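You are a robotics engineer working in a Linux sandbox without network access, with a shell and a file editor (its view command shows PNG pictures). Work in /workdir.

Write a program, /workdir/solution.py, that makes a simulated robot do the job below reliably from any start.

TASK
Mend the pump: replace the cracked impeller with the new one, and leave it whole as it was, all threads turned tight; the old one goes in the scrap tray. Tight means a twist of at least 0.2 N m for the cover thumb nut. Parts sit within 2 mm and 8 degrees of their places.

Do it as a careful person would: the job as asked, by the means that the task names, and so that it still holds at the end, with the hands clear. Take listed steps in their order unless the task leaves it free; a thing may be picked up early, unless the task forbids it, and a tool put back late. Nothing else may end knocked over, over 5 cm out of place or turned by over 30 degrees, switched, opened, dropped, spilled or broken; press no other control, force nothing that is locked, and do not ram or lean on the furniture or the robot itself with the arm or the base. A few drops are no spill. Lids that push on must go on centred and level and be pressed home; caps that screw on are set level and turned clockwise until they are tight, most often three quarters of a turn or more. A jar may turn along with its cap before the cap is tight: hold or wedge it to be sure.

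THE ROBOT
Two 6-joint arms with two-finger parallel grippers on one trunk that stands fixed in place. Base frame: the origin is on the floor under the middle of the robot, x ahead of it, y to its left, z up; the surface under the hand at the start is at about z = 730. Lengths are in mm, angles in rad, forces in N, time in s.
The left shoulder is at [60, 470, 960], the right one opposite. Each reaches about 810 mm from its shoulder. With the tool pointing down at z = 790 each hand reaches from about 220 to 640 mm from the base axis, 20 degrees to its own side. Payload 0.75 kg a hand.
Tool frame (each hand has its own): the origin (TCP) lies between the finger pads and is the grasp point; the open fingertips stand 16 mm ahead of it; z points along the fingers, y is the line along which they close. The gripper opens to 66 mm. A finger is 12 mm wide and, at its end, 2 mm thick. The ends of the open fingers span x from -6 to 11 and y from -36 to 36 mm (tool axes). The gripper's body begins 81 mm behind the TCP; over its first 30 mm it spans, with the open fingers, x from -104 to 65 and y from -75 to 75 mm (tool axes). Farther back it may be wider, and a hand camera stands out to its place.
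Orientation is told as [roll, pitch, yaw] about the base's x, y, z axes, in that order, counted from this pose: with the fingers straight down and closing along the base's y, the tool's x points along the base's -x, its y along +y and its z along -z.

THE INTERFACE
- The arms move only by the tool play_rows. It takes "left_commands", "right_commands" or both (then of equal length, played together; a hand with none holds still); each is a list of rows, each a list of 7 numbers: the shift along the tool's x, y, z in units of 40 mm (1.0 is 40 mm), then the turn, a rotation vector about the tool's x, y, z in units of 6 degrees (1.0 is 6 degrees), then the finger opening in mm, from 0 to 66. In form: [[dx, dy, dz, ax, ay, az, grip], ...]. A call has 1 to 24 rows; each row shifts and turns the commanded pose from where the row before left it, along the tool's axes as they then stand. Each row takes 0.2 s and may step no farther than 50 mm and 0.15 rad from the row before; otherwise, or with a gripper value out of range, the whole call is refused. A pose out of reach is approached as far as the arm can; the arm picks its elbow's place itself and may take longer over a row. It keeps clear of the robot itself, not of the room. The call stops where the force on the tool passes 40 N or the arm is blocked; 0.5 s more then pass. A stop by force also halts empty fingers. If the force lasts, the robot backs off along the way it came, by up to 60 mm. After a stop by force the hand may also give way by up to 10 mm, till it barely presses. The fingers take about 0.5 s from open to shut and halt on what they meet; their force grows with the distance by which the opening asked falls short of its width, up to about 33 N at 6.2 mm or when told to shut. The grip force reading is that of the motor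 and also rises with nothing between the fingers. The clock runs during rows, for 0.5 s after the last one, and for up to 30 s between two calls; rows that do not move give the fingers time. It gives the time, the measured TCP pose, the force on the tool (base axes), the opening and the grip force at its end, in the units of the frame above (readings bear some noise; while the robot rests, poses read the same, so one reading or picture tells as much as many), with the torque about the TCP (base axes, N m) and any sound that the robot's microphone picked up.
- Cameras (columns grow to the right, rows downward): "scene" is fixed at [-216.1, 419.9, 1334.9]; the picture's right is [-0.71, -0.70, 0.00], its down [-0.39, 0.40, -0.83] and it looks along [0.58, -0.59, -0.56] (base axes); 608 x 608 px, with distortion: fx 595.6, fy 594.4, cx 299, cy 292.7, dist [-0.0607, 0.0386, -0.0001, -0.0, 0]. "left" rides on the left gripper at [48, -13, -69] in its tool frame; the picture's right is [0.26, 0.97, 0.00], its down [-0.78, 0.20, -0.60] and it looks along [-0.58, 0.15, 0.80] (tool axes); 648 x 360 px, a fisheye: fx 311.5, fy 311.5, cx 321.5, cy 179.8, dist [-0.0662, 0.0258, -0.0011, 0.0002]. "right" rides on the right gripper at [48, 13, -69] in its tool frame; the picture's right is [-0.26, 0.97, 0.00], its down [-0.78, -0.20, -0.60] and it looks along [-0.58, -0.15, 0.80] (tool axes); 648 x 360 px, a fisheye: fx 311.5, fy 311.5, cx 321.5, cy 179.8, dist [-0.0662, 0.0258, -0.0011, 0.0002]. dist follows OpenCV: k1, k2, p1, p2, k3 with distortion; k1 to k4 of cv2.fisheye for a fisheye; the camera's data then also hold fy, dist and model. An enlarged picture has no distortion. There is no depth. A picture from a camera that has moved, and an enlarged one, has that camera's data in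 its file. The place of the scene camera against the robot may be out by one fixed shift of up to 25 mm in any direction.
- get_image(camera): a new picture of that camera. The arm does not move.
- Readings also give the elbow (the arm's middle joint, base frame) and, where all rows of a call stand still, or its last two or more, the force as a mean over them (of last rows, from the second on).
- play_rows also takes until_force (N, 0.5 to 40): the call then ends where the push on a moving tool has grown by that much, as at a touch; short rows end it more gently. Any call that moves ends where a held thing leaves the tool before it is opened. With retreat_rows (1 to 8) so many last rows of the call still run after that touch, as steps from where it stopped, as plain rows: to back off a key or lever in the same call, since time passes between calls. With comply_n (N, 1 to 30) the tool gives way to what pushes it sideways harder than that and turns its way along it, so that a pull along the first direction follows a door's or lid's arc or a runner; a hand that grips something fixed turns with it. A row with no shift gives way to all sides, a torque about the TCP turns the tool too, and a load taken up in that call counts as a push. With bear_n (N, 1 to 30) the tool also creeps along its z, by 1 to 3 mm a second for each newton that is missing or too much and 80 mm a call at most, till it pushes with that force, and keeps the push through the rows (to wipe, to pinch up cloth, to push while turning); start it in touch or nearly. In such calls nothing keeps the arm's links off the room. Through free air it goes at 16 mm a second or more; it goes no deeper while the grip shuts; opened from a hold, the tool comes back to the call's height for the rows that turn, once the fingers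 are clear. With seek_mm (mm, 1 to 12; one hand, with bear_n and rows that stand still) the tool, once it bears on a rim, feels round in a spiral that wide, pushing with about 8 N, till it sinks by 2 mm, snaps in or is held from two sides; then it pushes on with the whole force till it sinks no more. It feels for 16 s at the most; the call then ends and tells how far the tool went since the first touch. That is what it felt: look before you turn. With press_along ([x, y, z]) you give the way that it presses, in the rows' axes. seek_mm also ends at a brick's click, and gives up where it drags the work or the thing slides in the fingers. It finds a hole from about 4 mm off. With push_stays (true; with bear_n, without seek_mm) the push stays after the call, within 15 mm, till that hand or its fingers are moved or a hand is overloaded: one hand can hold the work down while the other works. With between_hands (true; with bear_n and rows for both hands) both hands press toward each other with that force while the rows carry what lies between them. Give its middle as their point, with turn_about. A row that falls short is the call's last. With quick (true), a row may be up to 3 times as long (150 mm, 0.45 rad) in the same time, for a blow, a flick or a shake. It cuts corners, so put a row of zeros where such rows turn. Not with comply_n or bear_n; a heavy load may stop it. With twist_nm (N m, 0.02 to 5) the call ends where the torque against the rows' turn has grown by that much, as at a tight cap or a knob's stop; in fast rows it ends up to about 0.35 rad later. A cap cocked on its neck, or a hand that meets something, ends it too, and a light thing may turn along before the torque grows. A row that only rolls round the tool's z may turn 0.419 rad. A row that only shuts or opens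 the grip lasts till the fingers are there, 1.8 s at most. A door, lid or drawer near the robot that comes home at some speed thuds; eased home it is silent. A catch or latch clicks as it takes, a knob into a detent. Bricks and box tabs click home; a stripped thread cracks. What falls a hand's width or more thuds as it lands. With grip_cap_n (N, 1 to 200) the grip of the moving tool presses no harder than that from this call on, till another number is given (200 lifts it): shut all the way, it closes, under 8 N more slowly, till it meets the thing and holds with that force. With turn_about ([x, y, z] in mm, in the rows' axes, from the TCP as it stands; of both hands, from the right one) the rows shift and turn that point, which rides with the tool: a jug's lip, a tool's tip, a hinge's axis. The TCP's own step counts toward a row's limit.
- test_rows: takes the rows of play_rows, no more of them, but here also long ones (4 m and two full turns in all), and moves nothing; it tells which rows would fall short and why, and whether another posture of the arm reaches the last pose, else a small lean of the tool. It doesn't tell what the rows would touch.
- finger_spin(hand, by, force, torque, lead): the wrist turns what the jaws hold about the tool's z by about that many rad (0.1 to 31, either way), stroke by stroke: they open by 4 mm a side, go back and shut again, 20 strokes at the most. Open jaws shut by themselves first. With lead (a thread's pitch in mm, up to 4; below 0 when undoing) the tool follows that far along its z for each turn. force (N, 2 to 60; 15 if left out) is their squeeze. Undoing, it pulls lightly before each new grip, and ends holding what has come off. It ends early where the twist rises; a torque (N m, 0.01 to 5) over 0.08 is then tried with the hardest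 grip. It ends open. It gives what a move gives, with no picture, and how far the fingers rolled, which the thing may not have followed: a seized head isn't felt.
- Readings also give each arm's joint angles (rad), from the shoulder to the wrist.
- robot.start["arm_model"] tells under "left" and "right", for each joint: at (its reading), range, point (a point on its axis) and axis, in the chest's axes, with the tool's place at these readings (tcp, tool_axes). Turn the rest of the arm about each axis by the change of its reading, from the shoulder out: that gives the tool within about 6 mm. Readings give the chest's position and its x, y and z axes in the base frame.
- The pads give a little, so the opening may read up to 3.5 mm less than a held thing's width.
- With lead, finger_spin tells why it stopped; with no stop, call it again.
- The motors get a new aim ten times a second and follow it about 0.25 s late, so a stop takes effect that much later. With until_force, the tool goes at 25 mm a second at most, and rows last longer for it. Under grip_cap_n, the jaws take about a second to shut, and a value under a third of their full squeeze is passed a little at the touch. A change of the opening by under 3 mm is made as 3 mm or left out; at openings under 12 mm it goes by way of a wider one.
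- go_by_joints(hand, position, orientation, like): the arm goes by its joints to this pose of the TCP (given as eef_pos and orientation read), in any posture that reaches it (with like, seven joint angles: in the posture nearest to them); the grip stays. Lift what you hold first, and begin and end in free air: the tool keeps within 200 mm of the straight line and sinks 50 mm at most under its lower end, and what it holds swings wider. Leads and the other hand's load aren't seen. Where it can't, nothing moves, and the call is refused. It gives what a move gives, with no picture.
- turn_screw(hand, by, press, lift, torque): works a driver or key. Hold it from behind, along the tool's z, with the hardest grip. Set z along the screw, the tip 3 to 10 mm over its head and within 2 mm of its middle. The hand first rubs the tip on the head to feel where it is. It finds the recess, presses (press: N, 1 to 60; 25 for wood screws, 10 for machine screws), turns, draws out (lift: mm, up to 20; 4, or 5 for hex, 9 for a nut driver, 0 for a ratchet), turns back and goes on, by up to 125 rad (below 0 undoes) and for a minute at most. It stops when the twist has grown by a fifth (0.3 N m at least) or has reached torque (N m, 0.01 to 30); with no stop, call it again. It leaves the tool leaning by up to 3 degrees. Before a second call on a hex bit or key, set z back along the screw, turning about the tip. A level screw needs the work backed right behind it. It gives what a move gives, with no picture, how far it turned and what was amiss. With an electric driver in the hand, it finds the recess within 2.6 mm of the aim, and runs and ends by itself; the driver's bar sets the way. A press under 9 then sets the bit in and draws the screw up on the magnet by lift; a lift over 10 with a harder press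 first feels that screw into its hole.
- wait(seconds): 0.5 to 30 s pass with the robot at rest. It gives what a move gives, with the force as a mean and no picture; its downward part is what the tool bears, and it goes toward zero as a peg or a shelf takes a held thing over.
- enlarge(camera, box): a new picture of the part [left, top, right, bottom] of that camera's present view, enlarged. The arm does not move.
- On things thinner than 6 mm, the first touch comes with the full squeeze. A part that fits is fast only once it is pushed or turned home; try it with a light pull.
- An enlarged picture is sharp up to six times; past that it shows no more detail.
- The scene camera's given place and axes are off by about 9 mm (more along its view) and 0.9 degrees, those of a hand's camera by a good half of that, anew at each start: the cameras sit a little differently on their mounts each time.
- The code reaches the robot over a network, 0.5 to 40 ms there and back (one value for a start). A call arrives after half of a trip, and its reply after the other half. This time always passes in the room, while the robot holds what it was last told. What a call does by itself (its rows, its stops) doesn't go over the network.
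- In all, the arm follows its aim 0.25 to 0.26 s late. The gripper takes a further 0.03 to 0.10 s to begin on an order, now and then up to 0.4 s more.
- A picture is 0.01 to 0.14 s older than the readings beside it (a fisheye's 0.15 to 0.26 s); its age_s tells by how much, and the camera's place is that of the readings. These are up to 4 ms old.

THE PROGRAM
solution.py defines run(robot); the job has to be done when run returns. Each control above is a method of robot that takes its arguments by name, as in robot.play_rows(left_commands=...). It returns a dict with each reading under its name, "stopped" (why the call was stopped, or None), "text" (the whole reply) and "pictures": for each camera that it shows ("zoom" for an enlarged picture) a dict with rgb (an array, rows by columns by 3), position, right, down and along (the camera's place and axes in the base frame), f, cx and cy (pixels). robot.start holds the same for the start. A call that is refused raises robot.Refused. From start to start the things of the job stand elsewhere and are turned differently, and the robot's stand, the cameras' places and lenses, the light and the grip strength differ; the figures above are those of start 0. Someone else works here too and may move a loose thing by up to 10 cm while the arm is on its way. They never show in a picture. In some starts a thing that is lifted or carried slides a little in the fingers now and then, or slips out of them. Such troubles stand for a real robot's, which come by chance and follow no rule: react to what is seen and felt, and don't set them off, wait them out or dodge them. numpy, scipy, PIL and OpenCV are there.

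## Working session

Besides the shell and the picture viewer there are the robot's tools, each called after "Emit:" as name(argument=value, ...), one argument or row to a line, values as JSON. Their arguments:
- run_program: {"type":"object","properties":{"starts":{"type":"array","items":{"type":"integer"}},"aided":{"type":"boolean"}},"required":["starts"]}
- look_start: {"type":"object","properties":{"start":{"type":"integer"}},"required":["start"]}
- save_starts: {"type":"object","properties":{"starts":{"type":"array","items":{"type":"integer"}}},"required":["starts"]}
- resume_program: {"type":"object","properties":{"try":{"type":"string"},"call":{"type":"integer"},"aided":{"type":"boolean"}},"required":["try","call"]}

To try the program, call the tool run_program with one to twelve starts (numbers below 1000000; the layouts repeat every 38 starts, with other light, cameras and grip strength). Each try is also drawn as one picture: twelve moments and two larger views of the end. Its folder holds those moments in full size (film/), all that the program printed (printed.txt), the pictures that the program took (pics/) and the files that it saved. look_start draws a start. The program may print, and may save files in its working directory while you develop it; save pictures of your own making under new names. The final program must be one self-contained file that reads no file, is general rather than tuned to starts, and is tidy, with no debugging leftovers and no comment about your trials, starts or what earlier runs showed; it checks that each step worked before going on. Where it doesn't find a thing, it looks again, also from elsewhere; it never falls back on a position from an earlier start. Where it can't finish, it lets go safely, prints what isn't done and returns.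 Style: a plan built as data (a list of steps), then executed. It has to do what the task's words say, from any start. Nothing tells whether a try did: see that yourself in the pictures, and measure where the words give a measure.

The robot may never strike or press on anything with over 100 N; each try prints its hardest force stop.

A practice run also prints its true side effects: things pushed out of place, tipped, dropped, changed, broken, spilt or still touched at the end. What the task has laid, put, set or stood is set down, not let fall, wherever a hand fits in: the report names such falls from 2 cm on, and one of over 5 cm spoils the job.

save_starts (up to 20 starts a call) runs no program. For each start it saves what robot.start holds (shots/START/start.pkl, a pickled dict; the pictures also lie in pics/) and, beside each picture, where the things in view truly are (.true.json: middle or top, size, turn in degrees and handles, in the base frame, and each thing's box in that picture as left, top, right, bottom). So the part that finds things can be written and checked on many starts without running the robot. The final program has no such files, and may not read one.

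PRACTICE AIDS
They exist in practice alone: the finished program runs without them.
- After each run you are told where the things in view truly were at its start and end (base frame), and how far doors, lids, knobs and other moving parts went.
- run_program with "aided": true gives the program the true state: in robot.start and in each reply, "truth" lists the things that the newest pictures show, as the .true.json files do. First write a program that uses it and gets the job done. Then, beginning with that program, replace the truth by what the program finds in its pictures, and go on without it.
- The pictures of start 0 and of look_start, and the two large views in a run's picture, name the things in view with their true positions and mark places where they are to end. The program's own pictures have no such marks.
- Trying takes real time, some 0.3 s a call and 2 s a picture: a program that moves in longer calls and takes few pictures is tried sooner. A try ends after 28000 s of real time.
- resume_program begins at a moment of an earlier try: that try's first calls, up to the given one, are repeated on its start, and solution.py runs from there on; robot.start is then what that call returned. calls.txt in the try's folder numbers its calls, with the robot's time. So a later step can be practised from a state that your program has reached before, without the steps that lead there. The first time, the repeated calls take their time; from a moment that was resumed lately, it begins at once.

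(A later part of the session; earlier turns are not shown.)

```bash
cd /workdir && wc -l src/*.py && cat src/a_geom.py src/b_shapes.py src/c_pics.py
```

```text
  107 src/a_geom.py
   85 src/b_shapes.py
  229 src/c_pics.py
  223 src/d_models.py
  288 src/e_arm.py
  303 src/f_scene.py
  384 src/g_job.py
   44 src/h_plan.py
 1663 total
import copy
from contextlib import suppress
from dataclasses import dataclass
from itertools import islice

import cv2
import numpy as np
from scipy.ndimage import gaussian_filter1d
from scipy.optimize import least_squares
from scipy.spatial import ConvexHull
from scipy.spatial.transform import Rotation

# ---------------------------------------------------------------- poses

UP = np.array([0.0, 0.0, 1.0])
FINGERS_DOWN = np.diag([-1.0, 1.0, -1.0])
WRIST = 200.0               # how far the wrist is behind the TCP


def turn(vector):
    return Rotation.from_rotvec(vector).as_matrix()


def turn_of(matrix):
    return Rotation.from_matrix(matrix[:3, :3]).as_rotvec()


def frame(place=(0, 0, 0), axes=None):
    pose = np.eye(4)
    pose[:3, 3] = place
    if axes is not None:
        pose[:3, :3] = axes
    return pose


def upright(place, yaw=0.0):
    return frame(place, turn(UP * yaw))


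def tipped(tilt):
    return frame(axes=turn([0, tilt, 0]))


def nudge(six):
    """The pose that shifts by six[:3] and turns by six[3:]."""
    return frame(six[:3], turn(six[3:]))


def six_of(pose):
    return np.r_[pose[:3, 3], turn_of(pose)]


def inv(pose):
    return frame(-pose[:3, :3].T @ pose[:3, 3], pose[:3, :3].T)


def carry(pose, points):
    return np.asarray(points, float) @ pose[:3, :3].T + pose[:3, 3]


def carry_each(poses, points):
    return points @ poses[:, :3, :3].swapaxes(1, 2) + poses[:, None, :3, 3]


def raised(pose, height):
    return frame(UP * height) @ pose


def unit(v):
    return v / (np.linalg.norm(v, axis=-1, keepdims=True) + 1e-12)


def yaw_of(pose):
    return np.arctan2(-pose[..., 0, 1], pose[..., 1, 1])


def tilt_of(pose):
    return np.arccos(np.clip(pose[..., 2, 2], -1, 1))


def wrap(angle, period=2 * np.pi):
    return (angle + period / 2) % period - period / 2


def around(point, reach):
    """An area, as its two corners."""
    return point[:2] + np.outer([-1, 1], np.broadcast_to(reach, 2))


def inside(points, area):
    return np.all((points[..., :2] >= area[0]) & (points[..., :2] <= area[1]), -1)


def spread(mm, degrees):
    """Standard deviations of a pose, from one or three lengths and angles."""
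    return np.r_[np.broadcast_to(mm, 3), np.radians(np.broadcast_to(degrees, 3))]


def pointing_down(place, yaw, lean=0.0):
    """A tool pose with the fingers down, or leaning forward about their closing line."""
    return upright(place, yaw) @ tipped(-lean) @ frame(axes=FINGERS_DOWN)


def wrist_of(tool):
    return tool[..., :3, 3] - WRIST * tool[..., :3, 2]


# ---------------------------------------------------------------- shapes

# Steel looks grey or glares, a mirror may look like anything, shade is darker than what is round it, busy is uneven.
GREY, BRASS, BLUE, RED, DARK, STEEL, MIRROR, SHADE, BUSY, LIGHT = range(10)


def circle(radius, at=(0, 0), sides=32):
    angles = (np.arange(sides) + 0.5) * 2 * np.pi / sides
    return np.c_[np.cos(angles), np.sin(angles)] * radius + at


def hull(*outlines):
    points = np.vstack(outlines)
    return points[ConvexHull(points).vertices]


def oblong(half_x, half_y, radius):
    return hull(*[circle(radius, (sx * (half_x - radius), sy * (half_y - radius)), 12)
                  for sx in (-1, 1) for sy in (-1, 1)])


class Solid:
    """A convex solid between two outlines, with points sampled along its edges."""

    def __init__(self, colour, outline, low, high, top=None, pose=np.eye(4), sure=1.0, step=1.5, bore=None):
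        """sure: the weight of its edges; bore: the radius and floor of a hole down the z axis."""
        count = len(outline)
        a = carry(pose, np.c_[outline, np.full(count, low)])
        b = carry(pose, np.c_[outline if top is None else top, np.full(count, high)])
        a2, b2 = np.roll(a, -1, 0), np.roll(b, -1, 0)
        sides = unit(np.cross(a2 - a, b - a))
        lid = np.tile(pose[:3, 2], (count, 1))
        self.colour, self.bore = colour, bore
        self.normals = np.vstack([sides, lid[0], -lid[0]])
        self.offsets = np.sum(self.normals * np.vstack([a, b[0], a[0]]), 1)
        edges = zip(np.vstack([a, b, a]), np.vstack([a2, b2, b]), np.vstack([sides] * 3),
                    np.vstack([-lid, lid, np.roll(sides, 1, 0)]))
        samples = []
        for start, end, face1, face2 in edges:
            length = np.linalg.norm(end - start)
            n = max(1, round(length / step))
            for k in range(n):
                samples.append(np.r_[start + (end - start) * (k + 0.5) / n, (end - start) / length,
                                     face1, face2, sure * length / n / step])
        self.samples = np.array(samples)

    def cast(self, origin, rays):
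        """The distance along each ray to this solid (infinite where it misses)."""
        slope = rays @ self.normals.T
        slope[np.abs(slope) < 1e-9] = 1e-9
        reach = (self.offsets - self.normals @ origin) / slope
        enter = np.where(slope < 0, reach, -np.inf).max(1)
        leave = np.where(slope > 0, reach, np.inf).min(1)
        if self.bore:
            radius, floor = self.bore
            a, b, c = np.sum(rays[:, :2] ** 2, 1) + 1e-9, rays[:, :2] @ origin[:2], origin[:2] @ origin[:2]
            half = np.sqrt(np.maximum(b * b - a * (c - radius ** 2), 0)) / a
            beyond = np.minimum(half - b / a, (floor - origin[2]) / np.minimum(rays[:, 2], -1e-9))
            enter = np.where(np.abs(enter + b / a) < half, beyond, enter)
        return np.where((enter < leave) & (enter > 0), enter, np.inf)


def placed(solids, pose):
    """Copies of solids, moved (or squashed) by a matrix."""
    copies, back = [copy.copy(solid) for solid in solids], np.linalg.inv(pose)[:3, :3]
    for solid in copies:
        points, ways, face1, face2, sure = np.split(solid.samples, [3, 6, 9, 12], 1)
        solid.samples = np.c_[carry(pose, points), ways @ pose[:3, :3].T, unit(face1 @ back), unit(face2 @ back), sure]
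        solid.normals = solid.normals @ back
        solid.offsets = solid.offsets + solid.normals @ pose[:3, 3]
    return copies


def cast(bodies, rays):
    """Distance to, and colour of, what rays from a camera meet among (solids, pose) pairs."""
    distance, colour = np.full(len(rays), np.inf), np.full(len(rays), GREY)
    for solids, pose in bodies:
        origin, local = inv(pose)[:3, 3], rays @ pose[:3, :3]
        for solid in solids:
            hit = solid.cast(origin, local)
            colour[hit < distance] = solid.colour
            distance = np.minimum(distance, hit)
    return distance, colour


# ---------------------------------------------------------------- pictures


def ramp(x, low, high):
    return np.clip((x - low) / (high - low), 0, 1)


class Picture:
    """A white-balanced picture, its lens, and how much each pixel shows of each colour."""

    def __init__(self, data):
        self.pose = frame(data["position"], Rotation.from_matrix(
            np.c_[data["right"], data["down"], data["along"]]).as_matrix())
        self.focal = np.array([data["f"], data.get("fy", data["f"])])
        self.centre = np.array([data["cx"], data["cy"]]) - 0.5
        self.size = np.array(data["rgb"].shape[1::-1])
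        self.slants = np.linspace(0, 1.35, 1400)
        k = data.get("dist", np.zeros(4))
        if data.get("model") == "fisheye":
            self.radii = self.slants * np.polyval([k[3], k[2], k[1], k[0], 1], self.slants ** 2)
        else:
            self.radii = np.tan(self.slants) * np.polyval([k[1], k[0], 1], np.tan(self.slants) ** 2)
        self.rgb = self.balance(data["rgb"].astype(np.float32))
        r, g, b = np.moveaxis(cv2.GaussianBlur(self.rgb, (0, 0), 0.7), 2, 0)
        top = np.maximum(np.maximum(r, g), b)
        red = ramp((r - g) / (top + 0.1), 0.42, 0.58) * ramp((g - b) / (top + 0.1), 0.25, 0.12)
        brass = ramp((np.minimum(r, g) - b) / (top + 0.1), 0.12, 0.3) * (1 - red)
        blue = ramp((b - r) / (top + 0.1), 0.12, 0.3)
        plain = np.clip(1 - red - brass - blue, 0, 1)
        dark = plain * ramp(top, 0.42, 0.22)
        shade = ramp(top / (cv2.dilate(top, np.ones((19, 19))) + 0.01), 0.9, 0.5)
        busy = ramp(cv2.blur(np.abs(top - cv2.blur(top, (7, 7))), (5, 5)), 0.01, 0.04)
        steel = plain - dark
        grey = steel * ramp(cv2.blur(np.float32(data["rgb"].max(2)), (3, 3)), 252, 240)
        self.colours = np.dstack([grey, brass, blue, red, dark, steel, steel, shade, busy, top])
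        self.blurred = cv2.GaussianBlur(self.colours, (0, 0), 1.5)
        self.has_pump = False

    @staticmethod
    def balance(rgb):
        """Scale the channels so that the commonest near-grey, the bench, becomes 1."""
        pixels = cv2.blur(rgb, (5, 5))[::4, ::4].reshape(-1, 3) + 1
        top = pixels.max(1)
        pixels = pixels[(top > 70) & (top < 250) & (pixels.min(1) > 0.68 * top)]
        if len(pixels) < 50:
            return rgb / 180
        tints = np.log(pixels[:, [0, 2]] / pixels[:, [1]])
        votes, red, blue = np.histogram2d(*tints.T, 40, [[-0.4, 0.4]] * 2)
        i, j = np.unravel_index(cv2.GaussianBlur(votes, (0, 0), 1.5).argmax(), votes.shape)
        near = np.linalg.norm(tints - [red[i] + 0.01, blue[j] + 0.01], axis=1) < 0.08
        return rgb / np.median(pixels[near], 0).astype(np.float32)

    def project(self, points):
        """Pixels of points given in the camera's frame."""
        aside = np.linalg.norm(points[..., :2], axis=-1, keepdims=True) + 1e-9
        radius = np.interp(np.arctan2(aside, points[..., 2:]), self.slants, self.radii)
        return points[..., :2] / aside * radius * self.focal + self.centre

    def rays(self, pixels):
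        flat = (np.asarray(pixels, float) - self.centre) / self.focal
        radius = np.linalg.norm(flat, axis=-1, keepdims=True) + 1e-9
        slant = np.interp(radius, self.radii, self.slants)
        return np.concatenate([flat / radius * np.sin(slant), np.cos(slant)], -1)

    def shows(self, pixels, margin=3):
        inside = np.all((pixels >= margin) & (pixels <= self.size - 1 - margin), -1)
        return inside & (np.linalg.norm((pixels - self.centre) / self.focal, axis=-1) < 1.02)

    @staticmethod
    def read(image, pixels):
        """Values of an image at a rows-by-columns grid of pixels."""
        pixels = pixels.astype(np.float32)
        return cv2.remap(image, pixels[..., 0], pixels[..., 1], cv2.INTER_LINEAR, None, cv2.BORDER_REPLICATE)


class Outline:
    """The edges of a body that a picture should show, with the colours on their two sides."""

    def __init__(self, picture, solids, pose, others=()):
        samples = np.vstack([solid.samples for solid in solids])
        points = carry(pose, samples[:, :3])
        sight = unit(points) @ pose[:3, :3]
        front1, front2 = (np.sum(samples[:, k:k + 3] * sight, 1) < 0 for k in (6, 9))
        crease = np.sum(samples[:, 6:9] * samples[:, 9:12], 1) < 0.8
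        keep = ((front1 != front2) | (front1 & crease)) & (samples[:, 12] > 0)
        keep &= picture.shows(picture.project(points), -40)
        samples, points = samples[keep], points[keep]
        pixels = picture.project(points)
        along = picture.project(points + 0.1 * samples[:, 3:6] @ pose[:3, :3].T) - pixels
        normals = unit(along) @ [[0, 1], [-1, 0]]
        bodies = [(solids, pose), *others]
        open_view = cast(bodies, unit(points))[0] > np.linalg.norm(points, axis=1) - 0.4
        inner, outer = (cast(bodies, picture.rays(pixels + side * normals))[1] for side in (-1.5, 1.5))
        keep = open_view & (inner != outer)
        self.points, self.pixels, self.normals = samples[keep, :3], pixels[keep], normals[keep]
        self.inner, self.outer = inner[keep], outer[keep]
        low, high = np.minimum(self.inner, self.outer), np.maximum(self.inner, self.outer)
        self.vague = (high == MIRROR) | ((high == STEEL) & (low == GREY))
        self.weights = np.minimum(np.linalg.norm(along[keep], axis=1) * 5, 1) * samples[keep, 12]

    def evidence(self, picture, pixels, reach):
        """How well each place across each edge looks like that edge."""
        offsets = np.arange(-reach - 4, reach + 4.1, 0.5)
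        lines = pixels[:, None] + offsets[:, None] * self.normals[:, None]
        aside = self.normals[:, None] @ [[0, 1], [-1, 0]]
        profile = sum(picture.read(picture.rgb, lines + k * aside) for k in (-1, 0, 1)) / 3
        slope = np.linalg.norm(gaussian_filter1d(profile, 1.6, 1, order=1), axis=2)
        colours, rows = picture.read(picture.colours, lines), np.arange(len(pixels))
        contrast = colours[rows, :, self.inner] - colours[rows, :, self.outer]
        contrast = gaussian_filter1d(contrast, 1.5, 1)
        match = np.clip((contrast[:, :-8] - contrast[:, 8:])[:, 4:-4] / 1.2, 0, 1)
        match[self.vague] = 0.5 + match[self.vague] / 2
        return offsets[8:-8], slope[:, 8:-8], match * picture.shows(lines[:, 8:-8])

    def find(self, picture, pixels, reach):
        """The offset across each edge at which the picture shows it, and how clearly."""
        offsets, slope, match = self.evidence(picture, pixels, reach)
        left, mid, right = slope[:, :-2], slope[:, 1:-1], slope[:, 2:]
        clear = np.sqrt(np.minimum(mid / 0.08, 1)) * match[:, 1:-1] * ((mid >= left) & (mid > right))
        best = (clear * mid ** 0.3 * np.exp(-0.7 * (offsets[1:-1] / reach) ** 2)).argmax(1)
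        left, mid, right, clear = (a[np.arange(len(best)), best] for a in (left, mid, right, clear))
        return offsets[1:-1][best] + 0.25 * np.clip((right - left) / (2 * mid - left - right + 1e-9), -1, 1), clear


def slid(picture, solids, pose, others=(), radius=60):
    """How well a body's colours can be laid on the picture's by swinging it about the camera, and that pose."""
    edges = Outline(picture, solids, pose, others)
    shown = picture.shows(edges.pixels)
    if not shown.any():
        return 0.0, pose
    steps = np.arange(-radius, radius + 1, 2.0)
    shifts = np.stack(np.meshgrid(steps, steps), -1).reshape(-1, 2)
    inner, outer = ((edges.pixels + side * 3 * edges.normals)[:, None] + shifts for side in (-1, 1))
    rows, step = np.arange(len(inner)), picture.read(picture.blurred, inner) - picture.read(picture.blurred, outer)
    score = np.maximum(step[rows, :, edges.inner] - step[rows, :, edges.outer], 0)
    score += edges.vague[:, None] * np.minimum(np.abs(step[..., LIGHT]) / 0.25, 1)
    score = edges.weights @ (score * picture.shows(inner) * picture.shows(outer)) / (edges.weights.sum() + 20)
    middle = edges.pixels[shown].mean(0)
    swing = np.cross(picture.rays(middle), picture.rays(middle + shifts[score.argmax()]))
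    return score.max(), frame(axes=turn(swing)) @ pose


def colours_agree(picture, solids, pose, others):
    """Whether a body's colours explain the picture clearly better than those of what would show without it."""
    pixels = picture.project(carry(pose, np.vstack([solid.samples[::5, :3] for solid in solids])))
    pixels = np.stack(np.meshgrid(*np.linspace(pixels.min(0), pixels.max(0), 24).T), -1).reshape(-1, 2)
    (near, own), (far, other) = (cast(bodies, picture.rays(pixels)) for bodies in ([(solids, pose)], others))
    telling = (near < far) & (own != other) & ((own < STEEL) | np.isin(other, (BRASS, BLUE, RED))) & picture.shows(pixels)
    seen, rows = picture.read(picture.colours, pixels[None])[0], np.arange(len(pixels))
    return np.sum((seen[rows, own] - seen[rows, other] - 0.2) * telling) > -3


def depth_of(picture, bodies):
    """How far the bodies are at every fourth pixel, with their outlines a little widened."""
    pixels = np.stack(np.meshgrid(*[np.arange(0, size, 4) for size in picture.size]), -1)
    depth = cast(bodies, picture.rays(pixels.reshape(-1, 2)))[0].reshape(pixels.shape[:2])
    return cv2.erode(np.float32(np.minimum(depth, 1000)), np.ones((2, 2)))


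def plan_view(picture, depth, points, colour):
    """How much of a colour the picture shows at a grid of points, and which of them nothing known hides."""
    pixels = picture.project(points)
    shown = picture.shows(pixels) & (picture.read(depth, pixels / 4) > np.linalg.norm(points, axis=-1) - 25)
    return picture.read(np.ascontiguousarray(picture.colours[..., colour]), pixels) * shown, np.float32(shown)


def likely_places(picture, camera, depth, marks, area, level):
    """Places in an area, the likeliest first, where rings of colour lie as a thing's marks say."""
    rim, size = max(mark[3] for mark in marks), marks[0][3]
    x, y = (np.arange(low - rim, high + rim, 2.0) for low, high in np.transpose(area))
    places = np.stack(np.meshgrid(x, y, [level], indexing="ij"), -1)[:, :, 0]
    fault = 0
    for colour, height, inner, outer, least, most in marks:
        layer, shown = plan_view(picture, depth, carry(inv(camera), places + UP * height), colour)
        steps = np.arange(-(outer // 2), outer // 2 + 1) * 2
        radii = np.hypot(*np.meshgrid(steps, steps))
        ring = np.float32((radii >= inner) & (radii <= outer))
        layer, shown = (cv2.filter2D(image, -1, ring / ring.sum()) for image in (layer, shown))
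        share = layer / (shown + 1e-3)
        fault = fault + np.maximum(least - share, 0) + np.maximum(share - most, 0) + np.maximum(0.5 - shown, 0)
    overhead = unit(camera[:3, 3] - places)[..., 2] > 0.6
    score = cv2.GaussianBlur(np.exp(-6 * fault), (0, 0), size / 8 + 0.3) * inside(places, area) * overhead
    while score.max() > 0.08:
        place = places[np.unravel_index(score.argmax(), score.shape)]
        score[np.linalg.norm(places - place, axis=2) < size + 15] = 0
        yield place


class Fit:
    """The pose of a body in a camera's frame that best lays its edges on the picture's."""

    def __init__(self, picture, solids, guess, doubt, others=(), about=np.eye(4), reaches=(8, 5, 3, 2), start=None):
        """doubt: how far the guess may be out, along the axes of the frame about (body's frame)."""
        self.pose, self.support, self.seen = guess if start is None else start, 0.0, 0.0
        prior = self.information = np.linalg.inv(doubt if doubt.ndim == 2 else np.diag(doubt ** 2))
        six = six_of(inv(guess @ about) @ self.pose @ about)

        def moved(change):
            return guess @ about @ nudge(change) @ inv(about)

        for reach in reaches:
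            edges = self.edges = Outline(picture, solids, self.pose, others)
            if len(edges.points) < 5:
                break
            offsets, clear = edges.find(picture, edges.pixels, reach)
            targets = np.sum(edges.pixels * edges.normals, 1) + offsets

            def across(change):
                return np.sum(picture.project(carry(moved(change), edges.points)) * edges.normals, 1)

            now = across(six)
            slopes = np.stack([(across(six + step) - now) / step.sum() for step in np.diag(spread(0.01, 0.01))], 1)
            change = np.zeros(6)
            for scale in np.geomspace(reach, max(reach / 5, 0.6), 8):
                misses = targets - now - slopes @ change
                weights = edges.weights * clear / (1 + (misses / scale) ** 2) ** 2 / max(scale, 1.5) ** 2
                self.information = prior + slopes.T @ (weights[:, None] * slopes)
                change = np.linalg.solve(self.information, slopes.T @ (weights * (targets - now)) - prior @ six)
            six = six + change
            self.pose = moved(six)
            self.misses, self.clear = misses, clear
            self.seen = np.sum(edges.weights * picture.shows(edges.pixels))
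            self.support = np.sum(edges.weights * (clear > 0.25) * (np.abs(misses) < 1.2)) / max(self.seen, 1)
        self.doubt = np.linalg.inv(self.information)
        self.merit = self.support ** 2 * self.seen
        self.good = self.support > 0.45 and self.seen > 30
        self.sure = self.support > 0.58 and self.seen > 55
```

```bash
cd /workdir && cat src/d_models.py src/e_arm.py
```

```text
# ---------------------------------------------------------------- the parts

BENCH = 730.0
STUD_Y = 54.0
SHAFT_Z = 52.0
FLANGE_Z = 80.0
TRAY_FLOOR = 4.0
LOZENGE = hull(circle(38, sides=64), circle(11, (0, STUD_Y)), circle(11, (0, -STUD_Y)))
PAD_MIDDLE = (3.75, 0, 11)
YAWS = np.radians(np.arange(0, 360, 15))
LEANS = (0.0, 0.12, 0.24, 0.36)
STEEP_LEANS = (0.0, 0.3, 0.55, 0.66)


def spot(colour, radius, height, at=(0, 0), **options):
    """A flat disc, such as a hole seen from above."""
    return Solid(colour, circle(radius, at, 48 if radius > 10 else 16), height - 0.01, height, **options)


def make_pump():
    bore = (30, SHAFT_Z - 0.5)
    solids = [Solid(BLUE, oblong(55.7, 71, 2.5), 0, 3.3),
              Solid(BLUE, circle(24), 3, 45, sure=0),
              Solid(BRASS, circle(37.9, sides=48), 45, 72, sure=0.5, bore=bore),
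              Solid(BRASS, LOZENGE, 70.4, FLANGE_Z, bore=bore),
              spot(SHADE, 34.8, FLANGE_Z + 0.02, bore=bore), spot(BRASS, 33.3, FLANGE_Z + 0.04, bore=bore)]
    for side in (-1, 1):
        port = frame((0, 0, 60.5), turn([0, side * np.pi / 2, 0]))
        solids += [Solid(BRASS, circle(9.1, sides=16), 30, 65.3, pose=port, sure=0.3),
                   Solid(STEEL, circle(3, (0, side * STUD_Y), 12), FLANGE_Z, 95, sure=0.5, step=0.7),
                   Solid(STEEL, circle(8.5, (side * 41.4, 56.5), 20), 3, 7.7),
                   Solid(STEEL, circle(8.5, (side * 41.4, -56.5), 20), 3, 7.7)]
    return solids


def make_cover():
    return [Solid(BRASS, LOZENGE, 0, 5), Solid(BRASS, circle(15), 5, 20.5),
            *[spot(MIRROR, 3.7, 5.02, (0, side * STUD_Y), step=0.7) for side in (-1, 1)]]


def make_nut():
    return [Solid(MIRROR, circle(13), 4.7, 14, step=1), Solid(STEEL, circle(8.6, sides=24), 0, 4.7, sure=0.5, step=1),
            *[spot(SHADE, 3.2, height, sure=0.5, step=0.5) for height in (-0.02, 14.02)]]


def make_impeller(colour):
    solids = [Solid(colour, circle(11.5), 0, 27.5), Solid(BRASS, circle(9), 27.5, 42.7, step=1),
              Solid(BRASS, circle(9), 42.7, 44, circle(7.6), step=1)]
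    blade = np.array([[10, -2.7], [26, -1.6], [26, 1.6], [10, 2.7]])
    for k in range(6):
        pose = upright((0, 0, 0), (k + 0.5) * np.pi / 3)
        solids += [Solid(colour, outline, 0, 27.5, pose=pose) for outline in (blade, circle(2.5, (26.5, 0), 10))]
    return solids


def make_tray():
    return [Solid(RED, oblong(57.5, 47.5, 6), 0, 22, oblong(60, 50, 6), bore=(46, TRAY_FLOOR))]


def make_fingers(opening):
    fingers = []
    for side in (-1, 1):
        def section(back, front, inner, outer):
            low, high = np.sort(side * (opening / 2 + np.array([inner, outer])))
            return np.array([[back, low], [front, low], [front, high], [back, high]])

        knuckle = section(-11.9, 15, 2.8, 14.6)
        tip = Solid(DARK, knuckle, -15, 16, section(-1.25, 8.75, 0, 1.5), step=0.7)
        tip.samples[tip.samples[:, 2] < -10, 12] = 0
        fingers += [tip, Solid(DARK, section(-20, 22, 4, 32), -50, -15, knuckle, sure=0, step=50),
                    Solid(DARK, section(-22, 26, 8, 44), -81, -50, section(-20, 22, 4, 32), sure=0, step=50)]
    return fingers


@dataclass(eq=False)
class Seat:
    place: tuple            # of the part's foot, in the pump's frame
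    entry: float            # how far above that the part first meets its guide
    rest: float             # how far above that it comes to rest, before any screwing
    period: float           # the turn after which the part fits the same


@dataclass(eq=False)
class Attitude:
    tilt: float             # of a thing that lies in this way
    waist: float            # how far up its axis the fingers then take it
    marks: list             # rings that give it away: colour, height, inner and outer radius, least and most share


@dataclass(eq=False)
class Box:
    half_x: float
    half_y: float
    radius: float           # of its upright edges
    height: float
    at: tuple = (0, 0, 0)


@dataclass(eq=False)
class Thing:
    name: str
    solids: list
    bulk: list              # boxes that it fills
    attitudes: list         # upright first
    period: float           # the turn after which it looks the same, or 0 if it is round
    width: float = 0.0      # of what the fingers take it by
    pad: tuple = (2.5, 0, 11)   # the point of the tool that goes to its waist
    grip_force: float = 200.0
    soft: bool = False
    seat: Seat = None       # where it belongs in the pump
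    seated: bool = False
    handled: bool = False
    lost: bool = True       # whether pose is only where to begin looking
    pose: np.ndarray = None
    undone: float = 0.0     # how far a nut is turned back from tight
    misses: tuple = ()      # places where it seemed to be, but a closer look didn't show it

    def __str__(self):
        return self.name

    @property
    def points(self):
        points = np.vstack([solid.samples[:, :3] for solid in self.solids])
        return points[::len(points) // 60]

    @property
    def attitude(self):
        return min(self.attitudes, key=lambda attitude: abs(attitude.tilt - tilt_of(self.pose)))

    @property
    def fallen(self):
        return self.attitude.tilt > 0

    def lying(self, attitude, extra=0.0):
        """Its pose when it touches a level in an attitude, or tilted further, with its waist over the origin."""
        pose = tipped(attitude.tilt + extra) @ frame(-UP * attitude.waist)
        return raised(pose, -min(carry(pose, solid.samples[:, :3])[:, 2].min() for solid in self.solids))

    def settled(self, level):
        """The pose into which it falls from its present one."""
        attitude = self.attitude
        yaw = np.arctan2(self.pose[1, 2], self.pose[0, 2]) if 0 < attitude.tilt < np.pi else yaw_of(self.pose)
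        return upright((*carry(self.pose, UP * attitude.waist)[:2], level), yaw) @ self.lying(attitude)

    def hold(self, yaw, lean, attitude=None):
        """Its pose in the frame of a tool that takes it; a leaning tool is raised by the dip of its fingertips."""
        attitude = attitude or self.attitude
        pad, dip = (PAD_MIDDLE, 0) if attitude.tilt else (self.pad, 7 * np.sin(lean))
        return frame(pad) @ inv(pointing_down(UP * dip, yaw, lean)) @ tipped(attitude.tilt) @ frame(-UP * attitude.waist)

    def holds(self, attitude):
        """The ways of taking it. A fallen thing is taken from the side of its top, to be turned upright."""
        if not attitude.tilt:
            return np.array([self.hold(yaw, lean, attitude) for lean in LEANS for yaw in YAWS])
        yaws = YAWS[::2] if attitude.tilt == np.pi else [0.0]
        return np.array([self.hold(yaw + back * np.pi, lean if back else -lean, attitude)
                         for lean in STEEP_LEANS for yaw in yaws for back in (0, 1)])


def impeller(name, colour, grip_force):
    attitudes = [Attitude(0, 35, [(BRASS, 44, 0, 6, 0.6, 1), (colour, 20, 13, 28, 0.35, 1),
                                  (colour, 14, 42, 50, 0, 0.25), (BRASS, 44, 20, 36, 0, 0.15)]),
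                 Attitude(np.pi / 2, 37, [(BRASS, 30, 0, 6, 0.6, 1), (colour, 30, 12, 36, 0.15, 1),
                                          (BRASS, 30, 20, 36, 0, 0.15)]),
                 Attitude(2.39, 39, [(colour, 25, 16, 40, 0.2, 1), (colour, 25, 64, 72, 0, 0.1)])]
    return Thing(name, make_impeller(colour), [Box(29, 29, 29, 28), Box(9, 9, 9, 44)], attitudes, np.pi / 3, 18,
                 grip_force=grip_force, soft=True, seat=Seat((0, 0, SHAFT_Z), 28, 0, np.pi / 3))


def thumb_nut(name, side):
    ring = [(SHADE, 14, 0, 2, 0.6, 1), (SHADE, 14, 6, 10, 0, 0.15), (STEEL, 14, 6, 10, 0.4, 1)]
    attitudes = [Attitude(0, 6.8, ring), Attitude(np.pi / 2, 9.35, [(BUSY, 20, 0, 8, 0.7, 1), (STEEL, 20, 0, 6, 0.6, 1)]),
                 Attitude(np.pi, 5.3, ring)]
    return Thing(name, make_nut(), [Box(13, 13, 13, 14)], attitudes, 0, 26, (0.4, 0, 11),
                 seat=Seat((0, side * STUD_Y, FLANGE_Z + 5), 11, 6, np.pi / 6))


def pump_cover():
    marks = [(BRASS, 5, 0, 34, 0.85, 1), (BRASS, 5, 72, 84, 0, 0.1)]
    bulk = [Box(38, 38, 38, 5), Box(22, 65, 22, 5), Box(15, 15, 15, 21)]
    return Thing("cover", make_cover(), bulk, [Attitude(0, 12.3, marks)], np.pi, 30,
                 seat=Seat((0, 0, FLANGE_Z), 16, 0, 2 * np.pi))


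def pump_body():
    marks = [(BRASS, 83, 0, 34, 0.85, 1), (BLUE, 3, 0, 60, 0.15, 1), (BRASS, 70, 80, 96, 0, 0.05)]
    bulk = [Box(56, 71, 3, 3.3), Box(66, 10, 1, 70), Box(38, 38, 38, FLANGE_Z), Box(22, 67, 22, FLANGE_Z),
            *[Box(3, 3, 3, 95, (0, y, 0)) for y in (-STUD_Y, STUD_Y)],
            *[Box(8.5, 8.5, 8.5, 8, (x, y, 0)) for x in (-41.4, 41.4) for y in (-56.5, 56.5)]]
    return Thing("pump", make_pump(), bulk, [Attitude(0, FLANGE_Z, marks)], np.pi)


def scrap_tray():
    marks = [(RED, 10, 0, 42, 0.7, 1), (RED, 12, 88, 100, 0, 0.05)]
    bulk = [Box(60, 50, 6, TRAY_FLOOR), *[Box(2, 50, 1, 22, (x, 0, 0)) for x in (-58, 58)],
            *[Box(60, 2, 1, 22, (0, y, 0)) for y in (-48, 48)]]
    return Thing("scrap tray", make_tray(), bulk, [Attitude(0, 0, marks)], np.pi)


def on_pump(pose):
    return pose[2, 3] > BENCH + 45


def gap(points, pose, bulk):
    """The least distance from points (along their last axis but one) to the boxes of a bulk."""
    points, gaps = carry(inv(pose), points), []
    for box in bulk:
        x, y, z = np.moveaxis(points - box.at, -1, 0)
        dx, dy = np.abs(x) - box.half_x + box.radius, np.abs(y) - box.half_y + box.radius
        aside = np.hypot(np.maximum(dx, 0), np.maximum(dy, 0)) + np.minimum(np.maximum(dx, dy), 0) - box.radius
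        gaps.append(np.maximum(aside, z - box.height).min(-1))
    return np.min(gaps, 0)


def hand_points(opening):
    """Points that outline a hand in its tool frame, all but the very ends of the fingers."""
    z = np.linspace(12, -81, 11)
    back, front, out = (np.interp(-z, [-16, 15, 45, 81], values)
                        for values in ([-1, -12, -20, -30], [9, 15, 22, 30], [1.5, 15, 33, 44]))
    half = [np.c_[x, opening / 2 + out * share, z] for x in (back, front) for share in (1, 0.3)]
    half.append([(30, 75, -81), (-30, 75, -81), (45, 30, -56), (72, 30, -60), (72, 0, -60), (-65, 25, -95),
                 (-104, 25, -95), (-60, 25, -150), (55, 25, -110), (50, 25, -150)])
    return np.vstack([*half, np.vstack(half) * (1, -1, 1)])
# ---------------------------------------------------------------- the arms

MOVING_JOINTS = [0, 1, 3, 4, 5, 6]
SHOULDER = 1
LAGS = np.array([[-4, -35, -5, -3, -4, -3], [4, 10, 11, 3, 3, 3]]) / 1000   # by joint, turning either way
STRAIGHT, FULL_STRETCH = 605.5, 594.0   # from shoulder to wrist
FULL_ROLL = 2.8
NEGLIGIBLE = np.array([0.6, 1.5, 1.5, 1.5, 1.5, 3]) / 1000


class Trouble(Exception):
    """A step didn't work."""


class Moved(Trouble):
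    """A thing has turned up in another place."""


class Arm:
    """One arm: its kinematics, what its camera has shown of their errors, and its moves."""

    def __init__(self, robot, name):
        self.robot, self.name = robot, name
        model, chest = robot.start["arm_model"][name], np.array(robot.start["chest position"])
        self.rest = np.array(model["at"])[MOVING_JOINTS]
        self.pivots = np.array(model["point"])[MOVING_JOINTS] + chest
        self.axes = unit(np.array(model["axis"])[MOVING_JOINTS])
        self.tool = frame(model["tcp"] + chest, Rotation.from_matrix(np.transpose(model["tool_axes"])).as_matrix())
        self.lags, self.grip, self.held, self.hold = LAGS.copy(), 66.0, None, None
        self.note(robot.start)
        self.command = self.seen_from = self.reading
        self.mount = inv(self.reading) @ Picture(robot.start["pictures"][name]).pose
        self.errors = np.zeros(18)
        self.doubt = np.diag(np.r_[np.radians([0.4, 0.7, 0.7, 2, 2, 3]), spread(7, 0.4), spread(0.5, 0.3)] ** 2)

    def note(self, reply):
        self.reply = reply
        axes = Rotation.from_euler("xyz", reply[self.name + "_orientation"]).as_matrix() @ FINGERS_DOWN
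        self.reading = frame(reply[self.name + "_eef_pos"], axes)
        self.joints = self.solve(self.reading, np.array(reply[self.name + "_joint angles"])[MOVING_JOINTS])
        self.opening = reply[self.name + "_opening"]
        self.push = reply[self.name + "_ft_force"][2]
        self.twist = reply[self.name + "_moment"][2]
        self.pinch = reply[self.name + "_finger_force"]
        return reply

    def forward(self, joints):
        """The tool's pose at these joint angles, and its Jacobian."""
        pose, axes, pivots = np.eye(4), [], []
        for axis, pivot, turned in zip(self.axes, self.pivots, turn(self.axes * (joints - self.rest)[:, None])):
            axes.append(pose[:3, :3] @ axis)
            pivots.append(carry(pose, pivot))
            pose = pose @ frame(pivot - turned @ pivot, turned)
        pose = pose @ self.tool
        return pose, np.c_[np.cross(axes, pose[:3, 3] - pivots), axes].T

    def solve(self, goal, joints):
        for _ in range(40):
            pose, jacobian = self.forward(joints)
            step = np.linalg.solve(jacobian, np.r_[goal[:3, 3] - pose[:3, 3], turn_of(goal @ inv(pose))])
            joints = joints + step * min(1, 0.3 / (np.abs(step).max() + 1e-12))
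            joints[2] = max(joints[2], 0.2)
            if np.abs(step).max() < 1e-6:
                break
        return joints

    def true_pose(self, joints, errors=None):
        """Where the tool really is: errors are joint offsets, a shift of the base, and a local rest."""
        errors = self.errors if errors is None else errors
        return nudge(errors[6:12]) @ self.forward(joints + errors[:6])[0] @ nudge(errors[12:])

    def true_joints(self, goal, near=None):
        if near is None:
            hand = np.sign(self.axes[0, 2])
            near = np.array([hand * self.azimuth(wrist_of(goal)), 0.5, 1.2, 0, 1.4, -hand * self.wrist(goal)[1]])
        return self.solve(inv(self.base) @ goal @ inv(nudge(self.errors[12:])), near + self.errors[:6]) - self.errors[:6]

    @property
    def base(self):
        return nudge(self.errors[6:12])

    @property
    def pose(self):
        return self.true_pose(self.joints)

    @property
    def camera(self):
        return self.pose @ self.mount

    @property
    def lag(self):
        """How far each joint's command lies beyond the joint."""
        return self.solve(self.command, self.joints) - self.joints

    @property
    def shoulder(self):
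        return carry(self.base, self.pivots[SHOULDER])

    def azimuth(self, place):
        away = place - self.shoulder
        return np.arctan2(away[..., 1], away[..., 0])

    def stretch(self, tool):
        """How far the wrist has to be from the shoulder."""
        return np.linalg.norm(wrist_of(tool) - self.shoulder, axis=-1)

    def wrist(self, tool):
        """How far the wrist has to bend, and to roll the hand from looking straight away from the shoulder."""
        away, stretch = wrist_of(tool) - self.shoulder, self.stretch(tool)
        slope = (np.arcsin(away[..., 2] / stretch) - np.arccos(np.minimum(stretch / STRAIGHT, 1)))[..., None]
        forearm = np.cos(slope) * unit(away * (1, 1, 0)) + np.sin(slope) * UP
        x, y, z = np.moveaxis(np.sum(forearm[..., None] * tool[..., :3, :3], -2), -1, 0)
        return np.arccos(np.clip(z, -1, 1)), np.arctan2(-y, -x)

    def reaches(self, tool):
        bend, roll = self.wrist(tool)
        return (self.stretch(tool) < FULL_STRETCH - 2) & (abs(roll) < FULL_ROLL + 0.01) & (abs(bend - 1.2) < 0.85)

    def eased(self, tool):
        """The pose, drawn in toward the shoulder as far as the arm needs."""
        away = wrist_of(tool) - self.shoulder
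        excess = np.hypot(*away[:2]) - np.sqrt((FULL_STRETCH - 4) ** 2 - away[2] ** 2)
        return frame(-max(excess, 0) * unit(away * (1, 1, 0))) @ tool

    # ---- seeing

    def look(self):
        """A picture, once the arm has come to rest. The local part of its errors fades with travel."""
        self.note(self.robot.wait(seconds=0.5))
        gone = six_of(inv(self.seen_from) @ self.reading)
        kept = np.exp(-(np.linalg.norm(gone[:3]) + 100 * np.linalg.norm(gone[3:]) + 10) / 150)
        fade = np.r_[np.ones(12), np.full(6, kept)]
        self.seen_from, self.errors = self.reading, self.errors * fade
        fresh = np.r_[np.zeros(12), spread(0.7, 0.25) ** 2] * (1 - fade ** 2)
        self.doubt = self.doubt * np.outer(fade, fade) + np.diag(fresh)
        return Picture(self.robot.get_image(camera=self.name)["pictures"][self.name])

    def fingers(self):
        """The fingers as a body in the camera's frame."""
        return make_fingers(self.opening), inv(self.mount)

    def load(self):
        """The held thing as a body in the camera's frame; a soft one is squashed along the closing line."""
        share = min((self.opening + 0.5 + self.pinch / 28) / self.held.width, 1) if self.held.soft else 1
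        squash = inv(self.hold) @ np.diag([1, share, 1, 1]) @ self.hold
        return placed(self.held.solids, squash), inv(self.mount) @ self.hold

    def find_mount(self, picture):
        """Place the camera on the hand by the fingers in its picture."""
        solids, guess = self.fingers()
        shifts = [(x, y, z) for x, y in ((0, 0), (-5, -5), (-5, 5), (5, -5), (5, 5)) for z in (-14, 0, 14)]
        fit = max((Fit(picture, solids, guess, spread(6, 0.4), (), inv(guess), (30, 20, 10, 5, 3, 2), frame(shift) @ guess)
                   for shift in shifts), key=lambda fit: fit.support)
        say('mount', self.name, fit.support, inv(fit.pose)[:3, 3])  #D
        if fit.support > 0.68:
            self.mount = inv(fit.pose)
        return fit.support > 0.68

    def sight(self, picture, solids, pose, others, play=np.zeros(6), start=None):
        """Fit a body that has this much play (base axes) about a pose; also give the errors that would follow."""
        guess, axes = inv(self.camera) @ pose, np.kron(np.eye(2), pose[:3, :3])
        slopes = np.stack([six_of(inv(self.true_pose(self.joints, self.errors + step) @ self.mount @ guess) @ pose)
                           for step in np.eye(18) * 1e-4], 1) / 1e-4
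        doubt = slopes @ self.doubt @ slopes.T + axes.T @ np.diag(play ** 2) @ axes
        fits = [Fit(picture, solids, guess, doubt, others)] if start is None else []
        if not fits or (fits[0].support < 0.75 and np.trace(doubt[:3, :3]) > 4 ** 2):
            start = slid(picture, solids, guess, others, 50)[1] if fits else start
            fits.append(Fit(picture, solids, guess, doubt, others, start=start, reaches=(14, 10, 8, 5, 3, 2)))
        fit = max(fits, key=lambda fit: fit.merit)
        gain = self.doubt @ slopes.T @ np.linalg.inv(doubt)
        fit.errors = self.errors + gain @ six_of(inv(guess) @ fit.pose)
        fit.error_doubt = self.doubt - gain @ (doubt - fit.doubt) @ gain.T
        fit.place = self.true_pose(self.joints, fit.errors) @ self.mount @ fit.pose
        return fit

    def learn(self, fit):
        """Correct the arm's errors by a sighting, and tell where the body is."""
        self.errors, self.doubt = fit.errors, fit.error_doubt
        return fit.place

    # ---- moving

    def play(self, poses, grips=None, **options):
        """Command these poses, a row each."""
        for k in range(0, len(poses), 24):
            rows = []
            for n, pose in enumerate(poses[k:k + 24], k):
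                step = six_of(inv(self.command) @ pose)
                self.command, self.grip = pose, float(grips[n]) if grips else self.grip
                rows.append([*np.round(step / spread(40, 6), 6).tolist(), self.grip])
            reply = self.note(self.robot.play_rows(**{self.name + "_commands": rows}, **options))
            if reply["stopped"] or "out of reach" in reply["text"]:
                say('STOP', reply["stopped"] or reply["text"][-420:-150])  #D
                self.command = self.reading
                raise Trouble(reply["stopped"] or "a pose is out of reach")

    def line(self, start, end, stride=40):
        """Poses on a straight way between two sets of joint angles."""
        a, b = self.forward(start)[0], self.forward(end)[0]
        count = int(max(np.linalg.norm(b[:3, 3] - a[:3, 3]) / stride, np.linalg.norm(turn_of(inv(a) @ b)) / 0.14)) + 1
        while True:
            poses = [frame(a[:3, 3] + (b[:3, 3] - a[:3, 3]) * k, self.forward(start + (end - start) * k)[0][:3, :3])
                     for k in np.linspace(0, 1, count + 1)]
            if all(np.linalg.norm(turn_of(inv(p) @ q)) < 0.145 for p, q in zip(poses, poses[1:])):
                return poses[1:]
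            count += 1

    def shift(self, change, stride=40, eager=1.0, free=True):
        """Change the joints by so much along a straight line, first taking up their friction."""
        before, lag, ways = self.joints, self.lag, (change > 0).astype(int)
        short = self.lags[ways, range(6)] - lag
        taut = before + lag + eager * short * (short * change > 0 if eager < 1 else change != 0)
        poses = self.line(before + lag, taut) + self.line(taut, taut + change, stride)
        self.play(poses + poses[-1:])
        if free:
            surprise = (self.lag - self.lags[ways, range(6)]) * ((self.joints - before) * np.sign(change) > 0.004)
            self.lags += 0.45 * np.clip(surprise, -0.02, 0.02)
            self.lags[ways, range(6)] += 0.2 * np.clip(surprise, -0.02, 0.02)
            self.lags = np.clip(self.lags, LAGS - 0.06, LAGS + 0.06)

    def step(self, goal, stride=40, free=True):
        """Go straight to a pose; slowly, with a load that has slid toward the fingertips."""
        if self.stretch(goal) > FULL_STRETCH + 7:
            raise Trouble("a pose is out of reach")
        change = self.true_joints(goal) - self.joints
        self.shift(np.where(np.abs(change) < NEGLIGIBLE, 0, change), min(stride, 12) if self.loose else stride, free=free)

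    def miss(self, goal, point):
        """How far a point of the tool, and the tool's turn, are from the goal's."""
        return np.r_[carry(goal, point) - carry(self.pose, point), turn_of(goal @ inv(self.pose))]

    def settle(self, goal, within, point=(0, 0, 12), short=0.0):
        """Trim the pose, by the joints that follow best, till it is within these bounds of the goal.

        With short, it stays so far above the goal, on the arc along which the shoulder alone would sink it.
        """
        for count in range(7):
            miss, jacobian = self.miss(goal, point), self.forward(self.joints)[1]
            jacobian[:3] += np.cross(jacobian[3:].T, self.pose[:3, :3] @ point).T
            if short:
                arc = jacobian[:, SHOULDER] / jacobian[2, SHOULDER] * (1, 1, 0, 1, 1, 1)
                miss, jacobian = miss - arc * miss[2] + np.r_[UP * short, 0, 0, 0], jacobian - np.outer(arc, jacobian[2])
            if np.all(np.abs(miss) < within) or count == 6 or self.push > 18:
                say('   settled', count, miss[:3], np.degrees(miss[3:]))  #D
                return
            for joints in ([0, 2, 3, 4, 5], [0, 1, 2, 3, 4, 5]):
                change, part = np.zeros(6), jacobian[:, joints] / within[:, None]
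                change[joints] = np.linalg.solve(part.T @ part + 200 * np.eye(len(joints)), part.T @ (miss / within))
                if np.all(np.abs(miss - jacobian @ change) < 0.6 * within):
                    break
            self.shift(np.where(np.abs(change) < NEGLIGIBLE / 2, 0, 0.8 * change), eager=0.6)

    def sink(self, depth):
        """Go down by the shoulder alone; friction keeps the other joints as they were trimmed."""
        self.shift(-depth / self.forward(self.joints)[1][2, SHOULDER] * np.eye(6)[SHOULDER], stride=2, free=False)

    def squeeze(self, opening, **options):
        """Take the tension out of the joints, then move the fingers."""
        poses = self.line(self.joints + self.lag, self.joints + self.lags.mean(0))
        self.play(poses + poses[-1:], [self.grip] * len(poses) + [opening], **options)

    @property
    def empty(self):
        return self.opening < 4

    @property
    def loose(self):
        return bool(self.held) and carry(self.hold, UP * self.held.attitude.waist)[2] > self.held.pad[2] + 5

    def spin(self, angle):
        """Turn a hand that points down about its own axis."""
        count = int(abs(angle) / 0.41) + 1
        self.play([self.command @ upright((0, 0, 0), -angle * (k + 1) / count) for k in range(count)])

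    def swing(self, angle, point):
        """Turn a leaning hand's closing line about a point of the tool, with the shoulder and elbow at rest."""
        start, joints, lag, poses = self.pose, self.joints, self.lag, []
        light = np.eye(6)[[0, 3, 4, 5]]

        def fault(change, way):
            pose = self.true_pose(joints + change @ light)
            return np.r_[carry(pose - start, point)[:2], 100 * (pose[:3, 1] - way)]

        for share in np.linspace(0, 1, int(abs(angle) / 0.11) + 2)[1:]:
            change = least_squares(fault, np.zeros(4), args=[turn(UP * angle * share) @ start[:3, 1]]).x @ light
            joints, lag = joints + change, np.where(light.sum(0), np.clip(lag + 3 * change, *self.lags), lag)
            poses.append(self.forward(joints + lag)[0])
        self.play(poses)
```

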